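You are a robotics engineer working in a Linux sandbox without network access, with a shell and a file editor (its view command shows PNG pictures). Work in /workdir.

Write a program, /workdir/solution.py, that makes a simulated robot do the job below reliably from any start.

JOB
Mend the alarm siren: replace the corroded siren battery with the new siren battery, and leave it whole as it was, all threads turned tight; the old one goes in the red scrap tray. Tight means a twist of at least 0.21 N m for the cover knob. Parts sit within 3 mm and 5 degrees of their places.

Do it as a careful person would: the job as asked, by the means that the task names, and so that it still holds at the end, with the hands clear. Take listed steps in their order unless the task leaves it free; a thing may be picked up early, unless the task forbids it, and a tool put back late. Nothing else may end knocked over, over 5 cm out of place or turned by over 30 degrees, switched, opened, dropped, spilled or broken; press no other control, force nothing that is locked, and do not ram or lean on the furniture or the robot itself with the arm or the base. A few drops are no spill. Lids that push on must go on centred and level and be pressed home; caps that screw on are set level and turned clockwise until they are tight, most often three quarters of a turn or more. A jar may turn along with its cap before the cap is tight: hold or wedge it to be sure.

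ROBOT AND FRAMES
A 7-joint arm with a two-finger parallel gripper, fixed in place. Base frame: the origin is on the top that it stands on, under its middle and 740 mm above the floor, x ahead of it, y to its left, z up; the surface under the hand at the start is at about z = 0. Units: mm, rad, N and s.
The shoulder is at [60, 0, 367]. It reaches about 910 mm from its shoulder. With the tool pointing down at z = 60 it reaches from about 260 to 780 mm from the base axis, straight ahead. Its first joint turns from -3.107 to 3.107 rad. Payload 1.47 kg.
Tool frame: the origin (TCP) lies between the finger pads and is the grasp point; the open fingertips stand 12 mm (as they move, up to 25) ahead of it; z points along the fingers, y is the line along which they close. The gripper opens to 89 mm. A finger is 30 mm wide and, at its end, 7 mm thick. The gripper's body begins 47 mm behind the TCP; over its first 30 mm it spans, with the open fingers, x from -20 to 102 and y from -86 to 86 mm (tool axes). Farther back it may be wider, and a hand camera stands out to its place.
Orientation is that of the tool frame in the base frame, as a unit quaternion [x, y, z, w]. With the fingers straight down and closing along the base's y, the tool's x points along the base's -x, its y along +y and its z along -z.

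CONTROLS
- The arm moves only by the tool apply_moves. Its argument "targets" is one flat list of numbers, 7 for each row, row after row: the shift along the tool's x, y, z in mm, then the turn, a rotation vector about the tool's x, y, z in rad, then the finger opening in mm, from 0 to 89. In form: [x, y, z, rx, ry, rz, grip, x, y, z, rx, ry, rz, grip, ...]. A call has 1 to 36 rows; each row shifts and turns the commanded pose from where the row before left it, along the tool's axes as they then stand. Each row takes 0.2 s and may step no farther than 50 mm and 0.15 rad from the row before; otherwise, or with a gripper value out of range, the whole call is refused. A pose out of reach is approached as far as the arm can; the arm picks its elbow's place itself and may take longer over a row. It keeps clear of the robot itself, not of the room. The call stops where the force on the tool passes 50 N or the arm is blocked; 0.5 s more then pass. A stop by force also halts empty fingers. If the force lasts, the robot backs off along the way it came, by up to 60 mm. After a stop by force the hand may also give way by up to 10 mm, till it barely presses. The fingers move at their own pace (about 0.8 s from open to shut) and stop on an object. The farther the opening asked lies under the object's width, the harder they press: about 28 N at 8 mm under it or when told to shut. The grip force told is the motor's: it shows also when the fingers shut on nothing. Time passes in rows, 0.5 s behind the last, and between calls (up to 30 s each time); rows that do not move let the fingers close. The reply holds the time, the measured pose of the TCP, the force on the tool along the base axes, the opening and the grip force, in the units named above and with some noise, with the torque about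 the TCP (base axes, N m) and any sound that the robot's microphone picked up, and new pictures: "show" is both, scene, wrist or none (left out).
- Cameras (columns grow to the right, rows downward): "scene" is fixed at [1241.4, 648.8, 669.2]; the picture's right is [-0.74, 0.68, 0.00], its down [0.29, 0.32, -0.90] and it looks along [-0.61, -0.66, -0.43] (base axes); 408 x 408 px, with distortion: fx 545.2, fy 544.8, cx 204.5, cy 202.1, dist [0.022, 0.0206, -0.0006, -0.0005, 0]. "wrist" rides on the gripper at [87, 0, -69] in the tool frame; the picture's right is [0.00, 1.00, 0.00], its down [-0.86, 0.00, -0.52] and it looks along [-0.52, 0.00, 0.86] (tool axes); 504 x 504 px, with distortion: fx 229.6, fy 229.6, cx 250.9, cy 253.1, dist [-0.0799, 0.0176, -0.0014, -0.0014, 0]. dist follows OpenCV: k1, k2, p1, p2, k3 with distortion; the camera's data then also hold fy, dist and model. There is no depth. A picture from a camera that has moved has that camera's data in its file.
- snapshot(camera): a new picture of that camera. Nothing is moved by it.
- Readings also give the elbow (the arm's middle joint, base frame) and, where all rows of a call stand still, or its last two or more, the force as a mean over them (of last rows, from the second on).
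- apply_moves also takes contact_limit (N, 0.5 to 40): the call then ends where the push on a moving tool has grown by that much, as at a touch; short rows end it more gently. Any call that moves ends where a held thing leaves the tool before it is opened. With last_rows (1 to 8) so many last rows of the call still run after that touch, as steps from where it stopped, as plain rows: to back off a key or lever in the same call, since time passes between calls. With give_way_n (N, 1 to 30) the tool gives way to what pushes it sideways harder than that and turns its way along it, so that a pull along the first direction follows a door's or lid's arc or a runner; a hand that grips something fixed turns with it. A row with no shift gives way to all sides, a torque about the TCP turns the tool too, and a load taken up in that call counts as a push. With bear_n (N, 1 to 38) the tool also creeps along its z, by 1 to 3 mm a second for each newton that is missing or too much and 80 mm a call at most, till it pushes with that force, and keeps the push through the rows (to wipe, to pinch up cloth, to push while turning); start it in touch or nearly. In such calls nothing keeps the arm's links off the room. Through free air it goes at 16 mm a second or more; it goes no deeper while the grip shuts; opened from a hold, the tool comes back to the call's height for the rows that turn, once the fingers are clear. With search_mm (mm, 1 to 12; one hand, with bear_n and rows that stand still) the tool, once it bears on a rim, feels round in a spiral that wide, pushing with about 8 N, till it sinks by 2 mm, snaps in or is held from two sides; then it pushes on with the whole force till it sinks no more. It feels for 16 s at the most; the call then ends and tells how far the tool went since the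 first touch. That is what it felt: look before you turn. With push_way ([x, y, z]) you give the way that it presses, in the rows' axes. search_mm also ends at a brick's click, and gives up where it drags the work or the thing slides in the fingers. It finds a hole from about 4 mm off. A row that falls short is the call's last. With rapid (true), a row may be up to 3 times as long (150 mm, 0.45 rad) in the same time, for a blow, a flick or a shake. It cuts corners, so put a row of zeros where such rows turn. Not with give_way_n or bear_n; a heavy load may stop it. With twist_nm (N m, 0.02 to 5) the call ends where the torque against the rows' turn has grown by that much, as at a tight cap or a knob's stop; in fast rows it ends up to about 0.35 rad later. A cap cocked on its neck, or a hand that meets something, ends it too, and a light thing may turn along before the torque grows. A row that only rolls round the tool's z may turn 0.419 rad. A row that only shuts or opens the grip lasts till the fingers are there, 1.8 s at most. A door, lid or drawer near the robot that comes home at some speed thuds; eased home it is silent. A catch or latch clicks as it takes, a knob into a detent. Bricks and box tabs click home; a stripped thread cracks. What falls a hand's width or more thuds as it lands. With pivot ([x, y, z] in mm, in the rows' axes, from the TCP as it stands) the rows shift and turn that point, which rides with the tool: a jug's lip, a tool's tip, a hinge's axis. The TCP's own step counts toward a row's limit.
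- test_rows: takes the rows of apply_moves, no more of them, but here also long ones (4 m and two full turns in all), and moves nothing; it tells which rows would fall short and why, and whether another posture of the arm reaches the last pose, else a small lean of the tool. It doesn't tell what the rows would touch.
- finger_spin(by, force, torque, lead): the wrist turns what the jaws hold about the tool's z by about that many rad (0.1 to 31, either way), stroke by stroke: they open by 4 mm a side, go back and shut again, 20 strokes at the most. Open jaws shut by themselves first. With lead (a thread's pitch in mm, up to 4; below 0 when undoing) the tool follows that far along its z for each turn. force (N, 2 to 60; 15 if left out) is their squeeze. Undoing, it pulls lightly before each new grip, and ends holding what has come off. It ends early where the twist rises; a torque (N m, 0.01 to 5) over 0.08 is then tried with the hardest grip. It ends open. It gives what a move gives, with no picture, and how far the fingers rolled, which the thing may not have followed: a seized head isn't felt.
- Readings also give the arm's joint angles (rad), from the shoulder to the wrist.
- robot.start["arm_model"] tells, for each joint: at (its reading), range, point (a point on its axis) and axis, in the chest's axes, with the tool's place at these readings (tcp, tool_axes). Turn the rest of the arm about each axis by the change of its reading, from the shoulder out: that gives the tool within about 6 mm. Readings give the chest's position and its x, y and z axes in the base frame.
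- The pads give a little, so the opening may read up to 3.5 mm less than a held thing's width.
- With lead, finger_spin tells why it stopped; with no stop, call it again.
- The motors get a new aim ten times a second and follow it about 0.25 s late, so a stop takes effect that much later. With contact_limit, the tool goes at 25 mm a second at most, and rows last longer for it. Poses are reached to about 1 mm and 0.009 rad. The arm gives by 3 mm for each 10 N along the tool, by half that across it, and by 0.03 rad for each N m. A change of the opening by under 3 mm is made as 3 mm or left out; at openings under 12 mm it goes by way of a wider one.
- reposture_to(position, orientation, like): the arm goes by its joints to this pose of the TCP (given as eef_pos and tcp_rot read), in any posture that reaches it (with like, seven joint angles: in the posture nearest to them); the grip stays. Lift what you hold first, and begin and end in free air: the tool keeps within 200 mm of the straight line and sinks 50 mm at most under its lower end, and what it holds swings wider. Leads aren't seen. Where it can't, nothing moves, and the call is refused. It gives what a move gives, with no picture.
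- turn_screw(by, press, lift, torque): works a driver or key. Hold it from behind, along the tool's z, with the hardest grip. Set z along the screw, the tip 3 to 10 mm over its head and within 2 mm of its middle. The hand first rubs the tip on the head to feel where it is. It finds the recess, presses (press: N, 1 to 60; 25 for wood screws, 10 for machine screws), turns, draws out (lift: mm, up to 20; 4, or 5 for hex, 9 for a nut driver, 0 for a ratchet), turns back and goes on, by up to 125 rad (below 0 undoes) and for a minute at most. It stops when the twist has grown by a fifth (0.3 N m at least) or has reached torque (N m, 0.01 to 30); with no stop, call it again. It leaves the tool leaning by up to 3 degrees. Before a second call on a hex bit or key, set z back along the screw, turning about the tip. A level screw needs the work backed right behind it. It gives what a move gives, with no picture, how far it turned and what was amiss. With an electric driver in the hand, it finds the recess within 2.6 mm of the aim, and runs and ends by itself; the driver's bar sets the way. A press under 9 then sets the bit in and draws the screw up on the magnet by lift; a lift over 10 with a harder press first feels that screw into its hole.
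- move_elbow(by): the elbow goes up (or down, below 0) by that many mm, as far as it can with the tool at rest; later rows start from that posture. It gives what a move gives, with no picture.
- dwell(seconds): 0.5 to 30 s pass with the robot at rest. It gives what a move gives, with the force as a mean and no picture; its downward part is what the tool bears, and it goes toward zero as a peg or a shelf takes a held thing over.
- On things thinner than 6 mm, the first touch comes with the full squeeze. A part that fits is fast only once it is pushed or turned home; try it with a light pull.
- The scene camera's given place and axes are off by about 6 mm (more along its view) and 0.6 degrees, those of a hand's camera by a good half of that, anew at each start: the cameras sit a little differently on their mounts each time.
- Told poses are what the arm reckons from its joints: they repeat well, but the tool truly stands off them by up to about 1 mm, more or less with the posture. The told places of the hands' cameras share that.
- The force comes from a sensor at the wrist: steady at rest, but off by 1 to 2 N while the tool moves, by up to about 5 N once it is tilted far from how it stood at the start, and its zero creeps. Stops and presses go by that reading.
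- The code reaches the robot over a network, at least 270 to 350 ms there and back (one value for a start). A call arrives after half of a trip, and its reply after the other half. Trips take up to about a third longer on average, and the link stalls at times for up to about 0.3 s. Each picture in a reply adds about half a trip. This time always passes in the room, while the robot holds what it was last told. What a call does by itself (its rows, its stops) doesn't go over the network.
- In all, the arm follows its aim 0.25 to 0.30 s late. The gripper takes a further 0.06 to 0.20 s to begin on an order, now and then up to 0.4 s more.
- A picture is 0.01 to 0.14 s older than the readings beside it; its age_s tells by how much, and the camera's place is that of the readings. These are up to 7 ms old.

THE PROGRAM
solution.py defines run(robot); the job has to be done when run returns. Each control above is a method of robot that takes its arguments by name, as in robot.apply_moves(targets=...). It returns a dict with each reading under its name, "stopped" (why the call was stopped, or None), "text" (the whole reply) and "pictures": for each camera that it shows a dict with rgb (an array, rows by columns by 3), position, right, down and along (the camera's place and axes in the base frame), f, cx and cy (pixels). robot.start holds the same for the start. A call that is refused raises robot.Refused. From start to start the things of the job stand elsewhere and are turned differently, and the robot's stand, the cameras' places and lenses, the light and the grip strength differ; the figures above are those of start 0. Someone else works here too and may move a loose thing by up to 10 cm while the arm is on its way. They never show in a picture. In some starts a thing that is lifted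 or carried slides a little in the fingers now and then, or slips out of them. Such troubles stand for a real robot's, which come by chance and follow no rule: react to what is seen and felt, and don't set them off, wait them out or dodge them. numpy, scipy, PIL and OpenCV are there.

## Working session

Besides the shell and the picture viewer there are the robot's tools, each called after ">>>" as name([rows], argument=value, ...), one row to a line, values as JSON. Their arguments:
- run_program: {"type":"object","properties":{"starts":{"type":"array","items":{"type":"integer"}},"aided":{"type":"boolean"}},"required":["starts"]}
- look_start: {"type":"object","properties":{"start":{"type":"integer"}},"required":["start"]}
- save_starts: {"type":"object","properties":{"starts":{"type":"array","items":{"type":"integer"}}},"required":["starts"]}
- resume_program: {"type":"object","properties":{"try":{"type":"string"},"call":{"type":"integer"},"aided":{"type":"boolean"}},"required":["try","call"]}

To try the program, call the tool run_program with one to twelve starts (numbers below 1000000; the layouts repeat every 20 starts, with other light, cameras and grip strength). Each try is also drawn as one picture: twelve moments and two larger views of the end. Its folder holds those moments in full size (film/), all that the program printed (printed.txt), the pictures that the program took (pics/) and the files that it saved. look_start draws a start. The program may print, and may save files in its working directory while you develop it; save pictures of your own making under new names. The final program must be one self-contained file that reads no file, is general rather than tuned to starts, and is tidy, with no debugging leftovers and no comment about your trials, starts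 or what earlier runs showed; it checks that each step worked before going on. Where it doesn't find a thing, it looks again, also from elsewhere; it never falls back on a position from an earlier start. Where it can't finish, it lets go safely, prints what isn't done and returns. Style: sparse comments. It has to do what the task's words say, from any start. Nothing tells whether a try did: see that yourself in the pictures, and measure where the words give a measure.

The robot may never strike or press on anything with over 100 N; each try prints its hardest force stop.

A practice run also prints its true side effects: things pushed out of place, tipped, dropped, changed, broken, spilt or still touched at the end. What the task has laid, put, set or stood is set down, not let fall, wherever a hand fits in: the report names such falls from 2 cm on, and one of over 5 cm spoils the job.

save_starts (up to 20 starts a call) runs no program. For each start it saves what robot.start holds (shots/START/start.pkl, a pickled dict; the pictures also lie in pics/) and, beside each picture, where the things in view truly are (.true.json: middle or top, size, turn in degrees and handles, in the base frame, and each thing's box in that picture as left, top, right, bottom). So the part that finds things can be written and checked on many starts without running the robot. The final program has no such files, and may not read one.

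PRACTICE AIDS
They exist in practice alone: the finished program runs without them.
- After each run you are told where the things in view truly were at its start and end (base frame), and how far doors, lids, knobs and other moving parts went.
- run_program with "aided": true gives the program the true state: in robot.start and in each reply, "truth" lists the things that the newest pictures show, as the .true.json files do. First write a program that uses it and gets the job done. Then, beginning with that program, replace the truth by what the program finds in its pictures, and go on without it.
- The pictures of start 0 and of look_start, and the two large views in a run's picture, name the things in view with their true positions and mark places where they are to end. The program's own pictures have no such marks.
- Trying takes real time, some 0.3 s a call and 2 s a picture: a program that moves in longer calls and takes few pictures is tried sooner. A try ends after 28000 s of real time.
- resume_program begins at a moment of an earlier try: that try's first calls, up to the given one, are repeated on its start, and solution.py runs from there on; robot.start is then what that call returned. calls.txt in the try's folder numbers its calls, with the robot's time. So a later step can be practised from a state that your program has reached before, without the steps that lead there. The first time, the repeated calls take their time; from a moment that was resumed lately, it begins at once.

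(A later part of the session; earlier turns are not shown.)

View /workdir/pics/a.png

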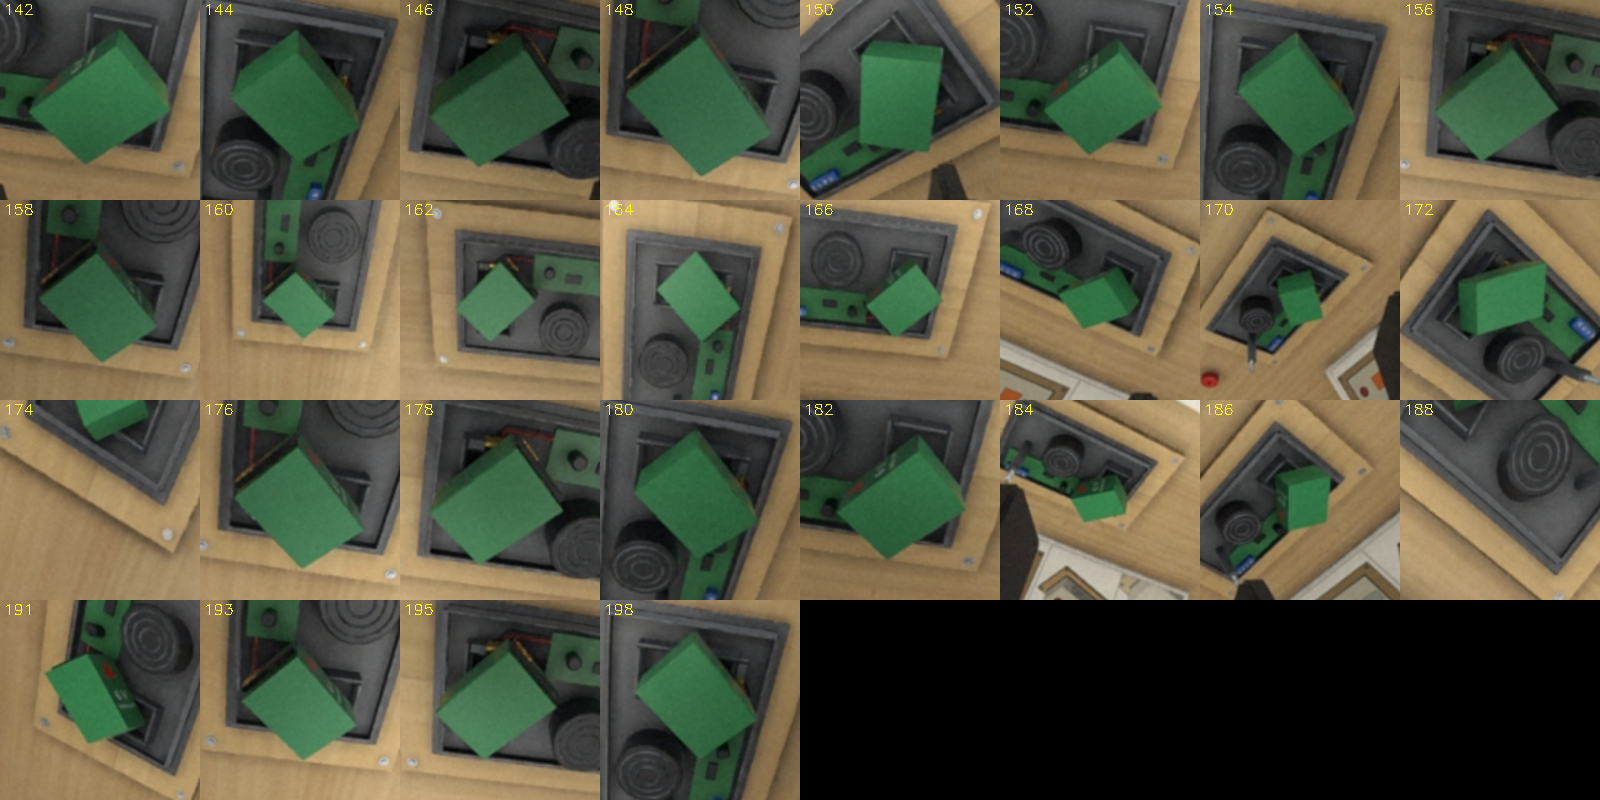

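```bash
cd /workdir/dev; ls; cat build.sh; wc -l p*.py
```

```text
bak1
build.sh
c1.py
clean.py
col.py
common.py
d_replay.py
d_slip.py
d_tail.py
e1.py
e10.py
e10x.py
e11.py
e11x.py
e12.py
e12x.py
e13.py
e2.py
e3.py
e3x.py
e4.py
e4x.py
e5.py
e6.py
e7.py
e8.py
e9.py
k_tmp.py
lib0.py
lib1.py
mk.sh
mont.py
ortho.py
p0_head.py
p2_geo.py
p2b_shapes.py
p3_view.py
p4_things.py
p5_fit.py
p5b_bench.py
p6_arm.py
p7_hand.py
p8_job.py
spy.py
sub.py
t1.py
t10.py
t11.py
t12.py
t13.py
t14.py
t2.py
t20.py
t21.py
t22.py
t23.py
t24.py
t25.py
t26.py
t27.py
t28.py
t29.py
t3.py
t30.py
t31.py
t4.py
t5.py
t6.py
t7.py
t8.py
t9.py
tr.sh
#!/bin/sh
cd /workdir/dev
cat p0_head.py p2_geo.py p2b_shapes.py p3_view.py p4_things.py p5_fit.py p5b_bench.py p6_arm.py p7_hand.py p8_job.py > clean.py
if [ "$1" = dev ]; then cat clean.py d_tail.py > ../solution.py; else cp clean.py ../solution.py; fi
python3 -m py_compile ../solution.py && wc -l clean.py; rm -rf ../__pycache__
   24 p0_head.py
   78 p2_geo.py
   51 p2b_shapes.py
  173 p3_view.py
   70 p4_things.py
  132 p5_fit.py
   51 p5b_bench.py
  150 p6_arm.py
  335 p7_hand.py
  215 p8_job.py
 1279 total
```

```bash
cd /workdir/dev; cat p0_head.py p2_geo.py p2b_shapes.py p3_view.py
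```

```text
"""Replaces the siren's battery: knob off, cover off, swap, cover on, knob tight.

Lengths are in mm and angles in rad. A pose is a 4 x 4 matrix. The siren's frame lies on the table
under the middle of the cover, with x toward the knob.
"""
import math
from functools import cached_property

import cv2
import numpy as np
from scipy.optimize import least_squares
from scipy.spatial.transform import Rotation

TRIES = 6
SNUG, TIGHT = 0.3, 0.5
DIP, RISE = 0.49, 1.0  # how far the hand may lean over the table, with its camera down or up
OPEN, PLAY = 89.0, 21.0
WRIST = (247.0, 76.0)  # the wrist's centre lies this far behind and beside the TCP
WRIST_REACH = 635.0
BODY_EDGE = (27.0, 0.0, -41.0)
WOOD_RGB = np.array([178.0, 151.0, 108.0])
FINGERS_DOWN = np.diag([1.0, -1.0, -1.0, 1.0])


class Trouble(Exception):
    """A step that could not be done."""


class Hitch(Trouble):
    """An attempt that failed but can be repeated."""


def wrap(angle):
    return (angle + math.pi) % (2 * math.pi) - math.pi


def circle(count):
    return np.arange(count) * 2 * math.pi / count


def pose(at=(0, 0, 0), turn=(0, 0, 0)):
    T = np.eye(4)
    T[:3, :3] = cv2.Rodrigues(np.array(turn, float))[0]
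    T[:3, 3] = at
    return T


def flat(x, y, z=0.0, yaw=0.0):
    return pose((x, y, z), (0, 0, yaw))


def hang(at, yaw, lean=(0, 0, 0)):
    """Tool pose with the fingers down and x along yaw, then leant by a level rotation vector."""
    return pose(at, lean) @ flat(0, 0, 0, yaw) @ FINGERS_DOWN


def yaw_and_lean(T):
    axis = np.cross([0, 0, -1.0], T[:3, 2])
    sine = np.linalg.norm(axis)
    lean = axis / max(sine, 1e-9) * math.atan2(sine, -T[2, 2])
    x = pose(turn=-lean)[:3, :3] @ T[:3, 0]
    return math.atan2(x[1], x[0]), lean


def yaw_of(T):
    return math.atan2(T[1, 0], T[0, 0])


def tilt_of(T):
    return math.acos(np.clip(T[2, 2], -1, 1))


def rotvec(T):
    return Rotation.from_matrix(T[:3, :3]).as_rotvec()


def carry(T, points):
    return np.asarray(points, float) @ T[:3, :3].T + T[:3, 3]


def inv(T):
    return np.linalg.inv(T)


def at_height(T, z):
    T = T.copy()
    T[2, 3] = z
    return T


def raised(T, by):
    return at_height(T, T[2, 3] + by)


def turned(T, count):
    return [T @ flat(0, 0, 0, yaw) for yaw in circle(count)]


def apart(A, B):
    return float(np.linalg.norm(A[:2, 3] - B[:2, 3]))


def drum(radius, z0, z1, x=0.0, y=0.0):
    return np.array([(x + radius * math.cos(a), y + radius * math.sin(a), z) for a in circle(24) for z in {z0, z1}])


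def slab(half_x, half_y, z0, z1, corner=0.0):
    """A box with rounded upright edges."""
    angles = np.linspace(0, math.pi / 2, 5 if corner else 1)
    return np.array([(sx * (half_x - corner + corner * math.cos(a)), sy * (half_y - corner + corner * math.sin(a)), z)
                     for a in angles for sx in (1, -1) for sy in (1, -1) for z in {z0, z1}])


def pillow(half_x, half_y, z0, z1, corner):
    """A box with rounded upright and top edges."""
    layers = [slab(half_x, half_y, z0, z0, corner)]
    for a in np.linspace(0, math.pi / 2, 4):
        less, z = corner * (1 - math.cos(a)), z1 - corner * (1 - math.sin(a))
        layers.append(slab(half_x - less, half_y - less, z, z, corner - less + 0.01))
    return np.vstack(layers)


def grid(xs, ys, z):
    return np.array([(x, y, z) for x in xs for y in ys], float)


def tip_reach(width):
    return float(np.interp(width, (0, 15, 32, 46, 60, 75, 89), (25.5, 25.5, 24.8, 23.4, 21.3, 17.6, 12.4)))


def hand_points(width):
    """The underside of the fingers, the body and the camera, in the tool's frame."""
    half, tip, across = width / 2, tip_reach(width), (-15, 0, 15)
    return np.vstack([grid(across, (-half - 8, -half, half, half + 8), tip),
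                      grid(across, (-half - 16, half + 16), tip - 22),
                      grid(across, (-half - 30, half + 30), tip - 38),
                      grid((-20, 0, 20), np.linspace(-86, 86, 13), -44),
                      grid(np.linspace(-40, 110, 11), (-30, -15, 0, 15, 30), -47)])


WRIST_UNDERSIDE = np.vstack([grid((x,), (-50, 0, 50), z) for x, z in ((-50, -100), (-60, -160), (-125, -215), (-125, -280))])


class Part:
    """A convex piece of one colour. The lowest band of its outline may be too vague to fit."""

    def __init__(self, colour, corners, vague=0.0):
        self.colour, self.corners, self.vague = colour, corners, vague

    def moved(self, T):
        return Part(self.colour, carry(T, self.corners), self.vague)


def shades(rgb):
    """Redness over green, greenness over blue (both as logarithms) and brightness."""
    log = np.log(np.maximum(rgb, 0) + 4)
    return log[..., 0] - log[..., 1], log[..., 1] - log[..., 2], rgb.max(-1)


COLOURS = {
    "wood": lambda a, b, v: (a > 0.085) & (a < 0.29) & (b > 0.19) & (b < 0.62) & (v > 70),
    "white": lambda a, b, v: (a > -0.08) & (a < 0.11) & (b > -0.05) & (b < 0.21) & (v > 95),
    "orange": lambda a, b, v: (a > 0.36) & (b > 0.42) & (b > 0.55 * a) & (v > 45),
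    "red": lambda a, b, v: (a > 0.5) & (b < np.where(v < 80, 0.85, 0.45) * a) & (v > 30),
    "reddish": lambda a, b, v: (a > 0.36) & (v > 30),
    "green": lambda a, b, v: (a < -0.1) & (b > 0.1) & (v > 25),
    "olive": lambda a, b, v: (a > -0.08) & (a < 0.1) & (b > 0.13) & (b < 0.7) & (v > 45),
    "brass": lambda a, b, v: (a > 0) & (a < 0.75) & (b > 0.7) & (v > 45),
    "black": lambda a, b, v: v < 62,
    "steel": lambda a, b, v: (abs(a) < 0.11) & (b < 0.13) & (v > 80),
}


def is_colour(name, rgb):
    return COLOURS[name](*shades(rgb))


class Camera:
    """Brightness and colour balance of a camera, and how it really sits on its mount."""

    def __init__(self, picture, tool=None):
        axes = np.column_stack([picture["right"], picture["down"], picture["along"]])
        told = pose(picture["position"], Rotation.from_matrix(axes).as_rotvec())
        self.mount = told if tool is None else inv(tool) @ told
        self.gain = np.ones(3, np.float32)
        self.balance([picture["rgb"]])

    def balance(self, images):
        pixels = np.vstack([cv2.blur(rgb, (5, 5))[::4, ::4].reshape(-1, 3) for rgb in images]).astype(np.float32)
        a, b, v = shades(pixels)
        wood = pixels[(a > 0.04) & (a < 0.34) & (b > 0.2) & (b < 0.52) & (v > 70)]
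        if len(wood) > 200:
            self.gain = (WOOD_RGB / np.median(wood, 0)).astype(np.float32)


class View:
    def __init__(self, picture, camera, tool=None, width=None):
        self.camera, self.tool, self.width = camera, tool, width
        self.raw = picture["rgb"]
        self.focal = np.array([picture["f"], picture.get("fy", picture["f"])])
        self.centre = np.array([picture["cx"], picture["cy"]])
        self.dist = np.array(picture.get("dist", np.zeros(5)), float)
        self.masks = {}
        self.clear = self.unblocked()

    @cached_property
    def rgb(self):
        return cv2.GaussianBlur(self.raw.astype(np.float32), (0, 0), 0.6) * self.camera.gain

    @property
    def eye(self):
        return self.camera.mount if self.tool is None else self.tool @ self.camera.mount

    def plane(self, points):
        local = carry(inv(self.eye), points)
        return local[..., :2] / np.maximum(local[..., 2:], 1e-3)

    def project(self, points):
        xy = self.plane(points)
        xy = xy / np.maximum(1, np.linalg.norm(xy, axis=-1, keepdims=True) / 3)
        x, y = xy[..., 0], xy[..., 1]
        k1, k2, p1, p2, k3 = self.dist
        r = x * x + y * y
        radial = 1 + r * (k1 + r * (k2 + r * k3))
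        bent = np.stack([x * radial + 2 * p1 * x * y + p2 * (r + 2 * x * x),
                         y * radial + p1 * (r + 2 * y * y) + 2 * p2 * x * y], -1)
        return bent * self.focal + self.centre

    def ground(self, pixel, z):
        """Where a pixel's ray meets the level z, or None."""
        matrix = np.array([[self.focal[0], 0, self.centre[0]], [0, self.focal[1], self.centre[1]], [0, 0, 1]])
        xy = cv2.undistortPoints(np.array([[pixel]], float), matrix, self.dist)[0, 0]
        ray, origin = self.eye[:3, :3] @ [*xy, 1], self.eye[:3, 3]
        return origin + ray * (z - origin[2]) / ray[2] if ray[2] < -0.12 and origin[2] > z else None

    def paint(self, image, points, value):
        hull = cv2.convexHull(self.project(points).astype(np.float32))
        cv2.fillConvexPoly(image, np.round(hull * 16).astype(np.int32), value, shift=4)

    def unblocked(self):
        """The pixels that the hand itself does not hide."""
        clear = np.zeros(self.raw.shape[:2], np.uint8)
        clear[2:-2, 2:-2] = 1
        if self.tool is not None:
            half, tip = self.width / 2, tip_reach(self.width)
            for side in (1, -1):
                pad = [(x, side * y, z) for x in (-16, 16) for y, z in
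                       ((half - 1, tip + 1), (half + 9, tip + 1), (half + 16, tip - 22), (half + 20, tip - 62), (half - 1, tip - 62))]
                link = [(x, side * y, z) for x in (-18, 18) for y, z in
                        ((half + 2, tip - 38), (half + 26, tip - 34), (half + 52, -44), (90, -75), (8, -75))]
                self.paint(clear, carry(self.tool, pad), 0)
                self.paint(clear, carry(self.tool, link), 0)
            clear[int(self.project(carry(self.tool, BODY_EDGE))[1]):] = 0
        return clear

    def mask(self, colour):
        if colour not in self.masks:
            self.masks[colour] = is_colour(colour, self.rgb).astype(np.uint8) & self.clear
        return self.masks[colour]

    def at(self, image, pixels):
        size = np.array(image.shape[1::-1])
        index = np.clip(np.round(pixels), 0, size - 1).astype(int)
        return image[index[..., 1], index[..., 0]]

    def blobs(self, colour):
        """Middle and area of each patch of a colour."""
        mask = cv2.morphologyEx(self.mask(colour), cv2.MORPH_CLOSE, np.ones((3, 3), np.uint8))
        _, _, stats, middles = cv2.connectedComponentsWithStats(mask)
        return [(m, s[cv2.CC_STAT_AREA]) for m, s in zip(middles[1:], stats[1:]) if s[cv2.CC_STAT_AREA] >= 8]

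    def area(self, points):
        return cv2.contourArea(cv2.convexHull(self.project(points).astype(np.float32)))

    def outline(self, T, corners, spacing):
        """Points on a convex part's outline (in its own frame), their pixels and outward normals."""
        ring = cv2.convexHull(self.plane(carry(T, corners)).astype(np.float32), returnPoints=False)[:, 0]
        loop = corners[np.append(ring, ring[0])]
        pixels = self.project(carry(T, loop))
        run = np.append(0, np.cumsum(np.linalg.norm(np.diff(pixels, axis=0), axis=1)))
        marks = np.linspace(0, run[-1], int(np.clip(run[-1] / spacing, 12, 160)), endpoint=False)
        points, ahead, behind = (np.column_stack([np.interp((marks + shift) % run[-1], run, c) for c in loop.T])
                                 for shift in (0, 0.7, -0.7))
        here = self.project(carry(T, points))
        along = self.project(carry(T, ahead)) - self.project(carry(T, behind))
        normals = along[:, ::-1] * [1, -1] / np.maximum(np.linalg.norm(along, axis=1, keepdims=True), 1e-9)
        return points, here, normals * np.sign(np.sum(normals * (here - here.mean(0))))

    def fill(self, T, part):
        """The share of a part's expected patch that has its colour, less that share just outside it."""
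        _, pixels, normals = self.outline(T, part.corners, 6.0)
        middle, mask = pixels.mean(0), self.mask(part.colour)
        inside = np.vstack([middle + f * (pixels - middle) for f in (0.35, 0.65, 0.85)])
        outside = middle + 1.12 * (pixels - middle) + 1.5 * normals
        inner, outer = (self.at(mask, p).sum() / max(self.at(self.clear, p).sum(), len(p) / 3) for p in (inside, outside))
        return inner - outer

    def edges(self, T, part, span):
        """Looks across the expected outline for where the part's colour ends."""
        points, pixels, normals = self.outline(T, part.corners, 3.0)
        steps = np.arange(-span - 3, span + 3.01, 0.5)
        line = (pixels[:, None] + normals[:, None] * steps[:, None]).astype(np.float32)
        rgb = cv2.remap(self.rgb, line[..., 0], line[..., 1], cv2.INTER_LINEAR)
        clear = self.at(self.clear, line) > 0
        sharp = carry(T, points)[:, 2] >= carry(T, part.corners)[:, 2].min() + part.vague - 0.01
        count = len(steps) - 12

        def shifted(array, by):
            return array[:, 6 + by:6 + by + count]

        inner = is_colour(part.colour, (shifted(rgb, -3) + shifted(rgb, -4) + shifted(rgb, -5)) / 3)
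        outer = is_colour(part.colour, (shifted(rgb, 3) + shifted(rgb, 4) + shifted(rgb, 5)) / 3)
        seen = shifted(clear, -4) & shifted(clear, 3) & sharp[:, None]
        slope = np.linalg.norm(shifted(rgb, 1) - shifted(rgb, -1), axis=-1)
        peak = np.zeros_like(seen)
        peak[:, 1:-1] = (slope[:, 1:-1] >= slope[:, :-2]) & (slope[:, 1:-1] > slope[:, 2:])
        offsets = steps[6:-6]
        worth = (inner & ~outer & seen & peak) * np.sqrt(slope) / (1 + (offsets / (span + 1)) ** 2)
        rows = np.flatnonzero(worth.max(1) > 1.5)
        best = worth[rows].argmax(1)
        left, top, right = (slope[rows, best + k] for k in (-1, 0, 1))
        found = offsets[best] + 0.25 * (left - right) / np.minimum(left - 2 * top + right, -1e-6)
        visible = int(seen[:, count // 2].sum())
        return points[rows], pixels[rows] + normals[rows] * found[:, None], normals[rows], visible
```

```bash
cd /workdir/dev; cat p4_things.py p5_fit.py p5b_bench.py
```

```text
class Thing:
    """A model, searched for by its first part. Its frame lies in the middle of its underside.

    The mark tells its ends apart. Its grips are poses of the tool in that frame.
    """

    def __init__(self, name, parts, mark=None, in_hand=None, turns=36, grip_height=0.0, grips=2):
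        self.name, self.parts, self.mark, self.in_hand, self.turns = name, parts, mark, in_hand or parts, turns
        self.round = turns == 1
        self.gripped = np.vstack([part.corners for part in (parts[0], mark) if part])
        self.corners = np.vstack([self.gripped] + [part.corners for part in parts])
        self.middle = (parts[0].corners.min(0) + parts[0].corners.max(0)) / 2
        self.radius = np.linalg.norm(self.corners[:, :2], axis=1).max()
        self.grips = [hang((0, 0, grip_height), yaw) @ pose((shift, 0, 0))
                      for shift in ((0, -6, 6) if self.radius < 25 else (0,))
                      for yaw in circle(24 if self.round else grips)]
        self.underside = grid(*(np.linspace(-h, h, int(h / 7) + 2) for h in self.corners.max(0)[:2]), 0)
        self.upright, self.postures = self, [self]

    def span(self, grip):
        return float(np.ptp(self.gripped @ grip[:3, 1]))


class Toppled(Thing):
    """A thing turned by yaw and then fallen toward x. Tipping its x side up undoes the fall."""

    def __init__(self, thing, yaw, fall):
        T = pose(turn=(0, fall, 0)) @ flat(0, 0, 0, yaw)
        corners = carry(T, thing.corners)
        low, high = corners.min(0), corners.max(0)
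        T = pose(-np.append((low + high)[:2] / 2, low[2])) @ T
        height = high[2] - low[2]
        super().__init__(thing.name, [thing.parts[0].moved(T)], thing.mark.moved(T),
                         turns=1 if thing.round and fall > 3 else 36, grip_height=max(height - 1, 27), grips=4)
        self.upright = thing

    @cached_property
    def tipping_grip(self):
        """The deepest grip whose fingertips clear the table both before and after the tipping."""
        before, after = (-carry(T, self.corners - self.middle)[:, 2].min() for T in (pose(), TIPPED))
        depth, x = np.linalg.solve([[math.cos(DIP), -math.sin(DIP)], [math.cos(RISE), math.sin(RISE)]],
                                   [before - 2 - 15 * math.sin(DIP), after - 15 * math.sin(RISE)])
        tip = tip_reach(self.span(self.grips[0]))
        return hang(self.middle, 0, (0, DIP, 0)) @ pose((-x, 0, depth - tip))


QUARTER = math.pi / 2
TIPPED = pose((110, 0, 0), (0, -DIP - RISE, 0))
PACK = slab(29.2, 15.15, 0, 44)
ARROW = Part("reddish", np.array([(12.4, -6.8, 44), (12.4, 6.8, 44), (27.2, 0, 44)]))
OLD = Thing("corroded battery", [Part("olive", PACK, 17)], ARROW, grip_height=43)
NEW = Thing("new battery", [Part("green", PACK, 17), ARROW], ARROW, [Part("green", PACK), ARROW], grip_height=43)
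KNOB = Thing("cover knob", [Part("red", drum(15.5, 6, 17), 6), Part("black", drum(3, 18.1, 18.1))],
             Part("brass", drum(7, 0, 6)), turns=1, grip_height=26.5)
COVER = Thing("siren cover", [Part("orange", pillow(21.4, 21.4, 60, 86, 4.5), 18).moved(flat(-10, 0)),
                              Part("white", pillow(94.4, 59.4, 0, 60, 2.2), 52)], grip_height=86)
TRAY = Thing("scrap tray", [Part("red", slab(60, 74.8, 0, 29.3, 9.5), 20)])
OLD.postures += [Toppled(OLD, yaw, QUARTER) for yaw in (0, QUARTER)]
NEW.postures += [Toppled(NEW, yaw, QUARTER) for yaw in circle(4)] + [Toppled(NEW, QUARTER, math.pi)]
KNOB.postures += [Toppled(KNOB, 0, fall) for fall in (QUARTER, math.pi)]

TRAY_FLOOR = 4.0
COVER_SEAT, HOLDER = flat(0, 0, 16), flat(-55, 0, 16, QUARTER)
KNOB_SEAT, KNOB_START = flat(62, 0, 76), flat(62, 0, 82)
SCREWS = [Part("steel", drum(4.24, 14, 14, x, y)) for x in (-113.9, 113.9) for y in (-73.9, 73.9)]
SIREN = Thing("siren", [part.moved(COVER_SEAT) for part in COVER.parts]
              + [part.moved(KNOB_SEAT) for part in KNOB.parts] + SCREWS)
BASE_SHAPES = [slab(124, 84, 0, 14), slab(95, 60, 14, 45), drum(8, 14, 88, 62)]


LIKELY, SURE = 0.45, 0.6
SLIDING = np.array([30, 30, 0, 0, 0, 0.0])
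RESTING = np.array([30, 30, 0, 0, 0, 1.0])
LOOSE = np.array([30, 30, 30, 0.2, 0.2, 1.0])
IN_HAND = np.array([0.4, 0.5, 4, 0, 0, 0.005])


def refine(views, T, parts, slack, spans=(6, 3, 2), about=None, camera=None):
    """Fits a pose to the edges in the views. Slack is how far each of its six values may stray.

    With a camera, the place of that camera on its mount is fitted as well.
    """
    about = pose(carry(T, parts[0].corners).mean(0)) if about is None else about
    slack = np.append(slack, np.array([4, 4, 4, 0.01, 0.01, 0.01]) * (camera is not None))
    free, local, mount = np.flatnonzero(slack), inv(about) @ T, camera and camera.mount

    def placed(u):
        change = np.zeros(12)
        change[free] = u * slack[free]
        if camera is not None:
            camera.mount = mount @ pose(change[6:9], change[9:])
        return about @ pose(change[:3], change[3:6]) @ local

    def misses(u, found):
        now = placed(u)
        return np.concatenate([u] + [np.sum((view.project(carry(now, points)) - pixels) * normals, 1)
                                     for view, points, pixels, normals in found])

    u = np.zeros(len(free))
    for span in spans:
        now = placed(u)
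        found = [(view, *map(np.vstack, zip(*(view.edges(now, part, span)[:3] for part in parts)))) for view in views]
        u = least_squares(misses, u, args=(found,), loss="soft_l1", f_scale=0.4, max_nfev=10).x
    return placed(u)


def match(views, T, parts):
    """The share of a model's outline, as far as it is in sight, that lies on edges of its colours."""
    hits = visible = 0
    for view in views:
        for part in parts:
            points, pixels, _, count = view.edges(T, part, 2)
            hits += np.sum(np.linalg.norm(view.project(carry(T, points)) - pixels, axis=1) < 1.5)
            visible += count
    return hits / max(visible, 12)


def filled(views, T, parts):
    return float(np.mean([view.fill(T, part) for view in views for part in parts]))


def agreement(views, T, thing):
    """How well a thing's key colour fills its patch in the two views that show it best."""
    return np.mean(sorted(view.fill(T, thing.parts[0]) for view in views)[-2:])


def marked(views, thing, T):
    """How plainly a thing's mark shows where it should. A mark underneath counts as faintly seen."""
    if thing.mark is None or thing.mark.corners[:, 2].max() < 10:
        return 0.3
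    return max(view.fill(T, thing.mark) for view in views)


def facing(views, thing, T):
    """The same place, with the thing's ends the way that its mark shows."""
    other = T @ flat(*thing.middle, math.pi) @ pose(-thing.middle)
    return other if marked(views, thing, other) > marked(views, thing, T) + 0.1 else T


def spots(views, thing, levels, allowed):
    """Where the thing's key colour shows in about the right size; those that the views agree on come first."""
    key = thing.parts[0]
    blobs = [view.blobs(key.colour) for view in views]

    def vote(view, patches, at):
        size = max(view.area(key.corners - thing.middle + at), 1.0)
        return max((math.exp(-np.sum((view.project(at) - pixel) ** 2) / (0.2 * size) - math.log(area / size) ** 2)
                    for pixel, area in patches), default=0.0)

    found = []
    for view, patches in zip(views, blobs):
        for pixel, area in patches:
            for level in levels:
                at = view.ground(pixel, level + thing.middle[2])
                if at is not None and allowed(at) and vote(view, [(pixel, area)], at) > 0.15:
                    found.append((sum(vote(v, p, at) for v, p in zip(views, blobs)), at))
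    kept = []
    for _, at in sorted(found, key=lambda entry: -entry[0]):
        if all(np.linalg.norm(at - other) > 25 for other in kept):
            kept.append(at)
    return kept[:5]


def locate(views, thing, levels=(0,), slack=RESTING, allowed=lambda at: np.linalg.norm(at) < 1000):
    """The thing's likeliest pose and how well that matches, with no idea of its place beforehand."""
    fits = []
    for at in spots(views, thing, levels, allowed):
        guesses = [flat(*at, yaw) @ pose(-thing.middle) for yaw in circle(thing.turns)]
        guesses.sort(key=lambda T: -filled(views, T, thing.parts[:3]))
        fits += [refine(views, guess, thing.parts, slack, (8, 5, 3, 2)) for guess in guesses[:3]]
    if not fits:
        return None, 0.0
    best = max(fits, key=lambda T: match(views, T, thing.parts) + 0.5 * agreement(views, T, thing))
    return facing(views, thing, best), match(views, best, thing.parts)


def settled(views, thing, T):
    """The plainest pose that matches about as well: level on the table, level higher up, or as it is."""
    x, y, z = carry(T, thing.middle)
    score = match(views, T, thing.parts)
    for height in (thing.middle[2], z):
        level = refine(views, flat(x, y, height, yaw_of(T)) @ pose(-thing.middle), thing.parts, RESTING, (3, 2))
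        if match(views, level, thing.parts) > score - 0.08:
            return level
    return T


def identify(views, thing, allowed):
    """The posture and pose of a thing that may have fallen, or None."""
    finds = []
    for lying in thing.postures:
        T, _ = locate(views, lying, range(0, 90, 8), LOOSE, allowed)
        if T is None or not allowed(T[:3, 3]):
            continue
        T = settled(views, lying, T)
        score, fill = match(views, T, lying.parts[:1]), agreement(views, T, lying)
        if score > LIKELY and fill > 0.4:
            odd = 0.5 * tilt_of(T) + 0.15 * (abs(T[2, 3]) > 1)
            finds.append((score + fill + 0.5 * marked(views, lying, T) - odd, lying, T))
    return max(finds, key=lambda find: find[0])[1:] if finds else None


class Bench:
    """A map of the table: where it is bare, and how high things stand on it."""

    CELL, REACH = 4.0, 1000.0

    def __init__(self, views, shapes):
        axis = np.arange(-self.REACH, self.REACH, self.CELL)
        self.points = np.dstack([*np.meshgrid(axis, axis), np.zeros((len(axis), len(axis)))])
        votes = np.zeros(self.points.shape[:2])
        for view in views:
            clear = view.clear.copy()
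            for shape in shapes:
                view.paint(clear, shape, 0)
            wood = cv2.morphologyEx(view.mask("wood"), cv2.MORPH_OPEN, np.ones((5, 5), np.uint8))
            votes += view.at(clear * (2.5 * wood - 1.5), view.project(self.points))
        bare = ((votes > 0) | (self.painted(shapes, 14) > 0)).astype(np.uint8)
        for change in (cv2.MORPH_OPEN, cv2.MORPH_CLOSE):
            bare = cv2.morphologyEx(bare, change, np.ones((7, 7), np.uint8))
        _, labels = cv2.connectedComponents(bare)
        # Whatever is neither table nor a known thing is taken to rise steeply from its edge.
        self.others = np.minimum(1.7 * self.distance(labels != self.at(labels, shapes[0].mean(0))), 280)

    def cells(self, points):
        return np.clip(np.round((points[..., :2] + self.REACH) / self.CELL), 0, len(self.points) - 1).astype(np.int32)

    def at(self, image, points):
        cells = self.cells(points)
        return image[cells[..., 1], cells[..., 0]]

    def distance(self, region):
        return self.CELL * cv2.distanceTransform(region.astype(np.uint8), cv2.DIST_L2, 5)

    def painted(self, shapes, margin):
        heights = np.zeros(self.points.shape[:2], np.float32)
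        for shape in sorted(shapes, key=lambda s: s[:, 2].max()):
            cv2.fillConvexPoly(heights, cv2.convexHull(self.cells(shape)), float(shape[:, 2].max()))
        size = 2 * round(margin / self.CELL) + 1
        return cv2.dilate(heights, cv2.getStructuringElement(cv2.MORPH_ELLIPSE, (size, size)))

    def heights(self, shapes, margin=0):
        return np.maximum(self.painted(shapes, margin), self.others)

    def slopes(self, shapes):
        """Heights that fall off over the first few mm beside each thing."""
        return np.mean([self.heights(shapes, margin) for margin in (0, 4, 8)], 0)

    def depth(self, heights, points):
        """How far the points reach into what stands on the table; below zero, how far above it they stay."""
        return float(np.max(self.at(heights, points) - points[:, 2]))
```

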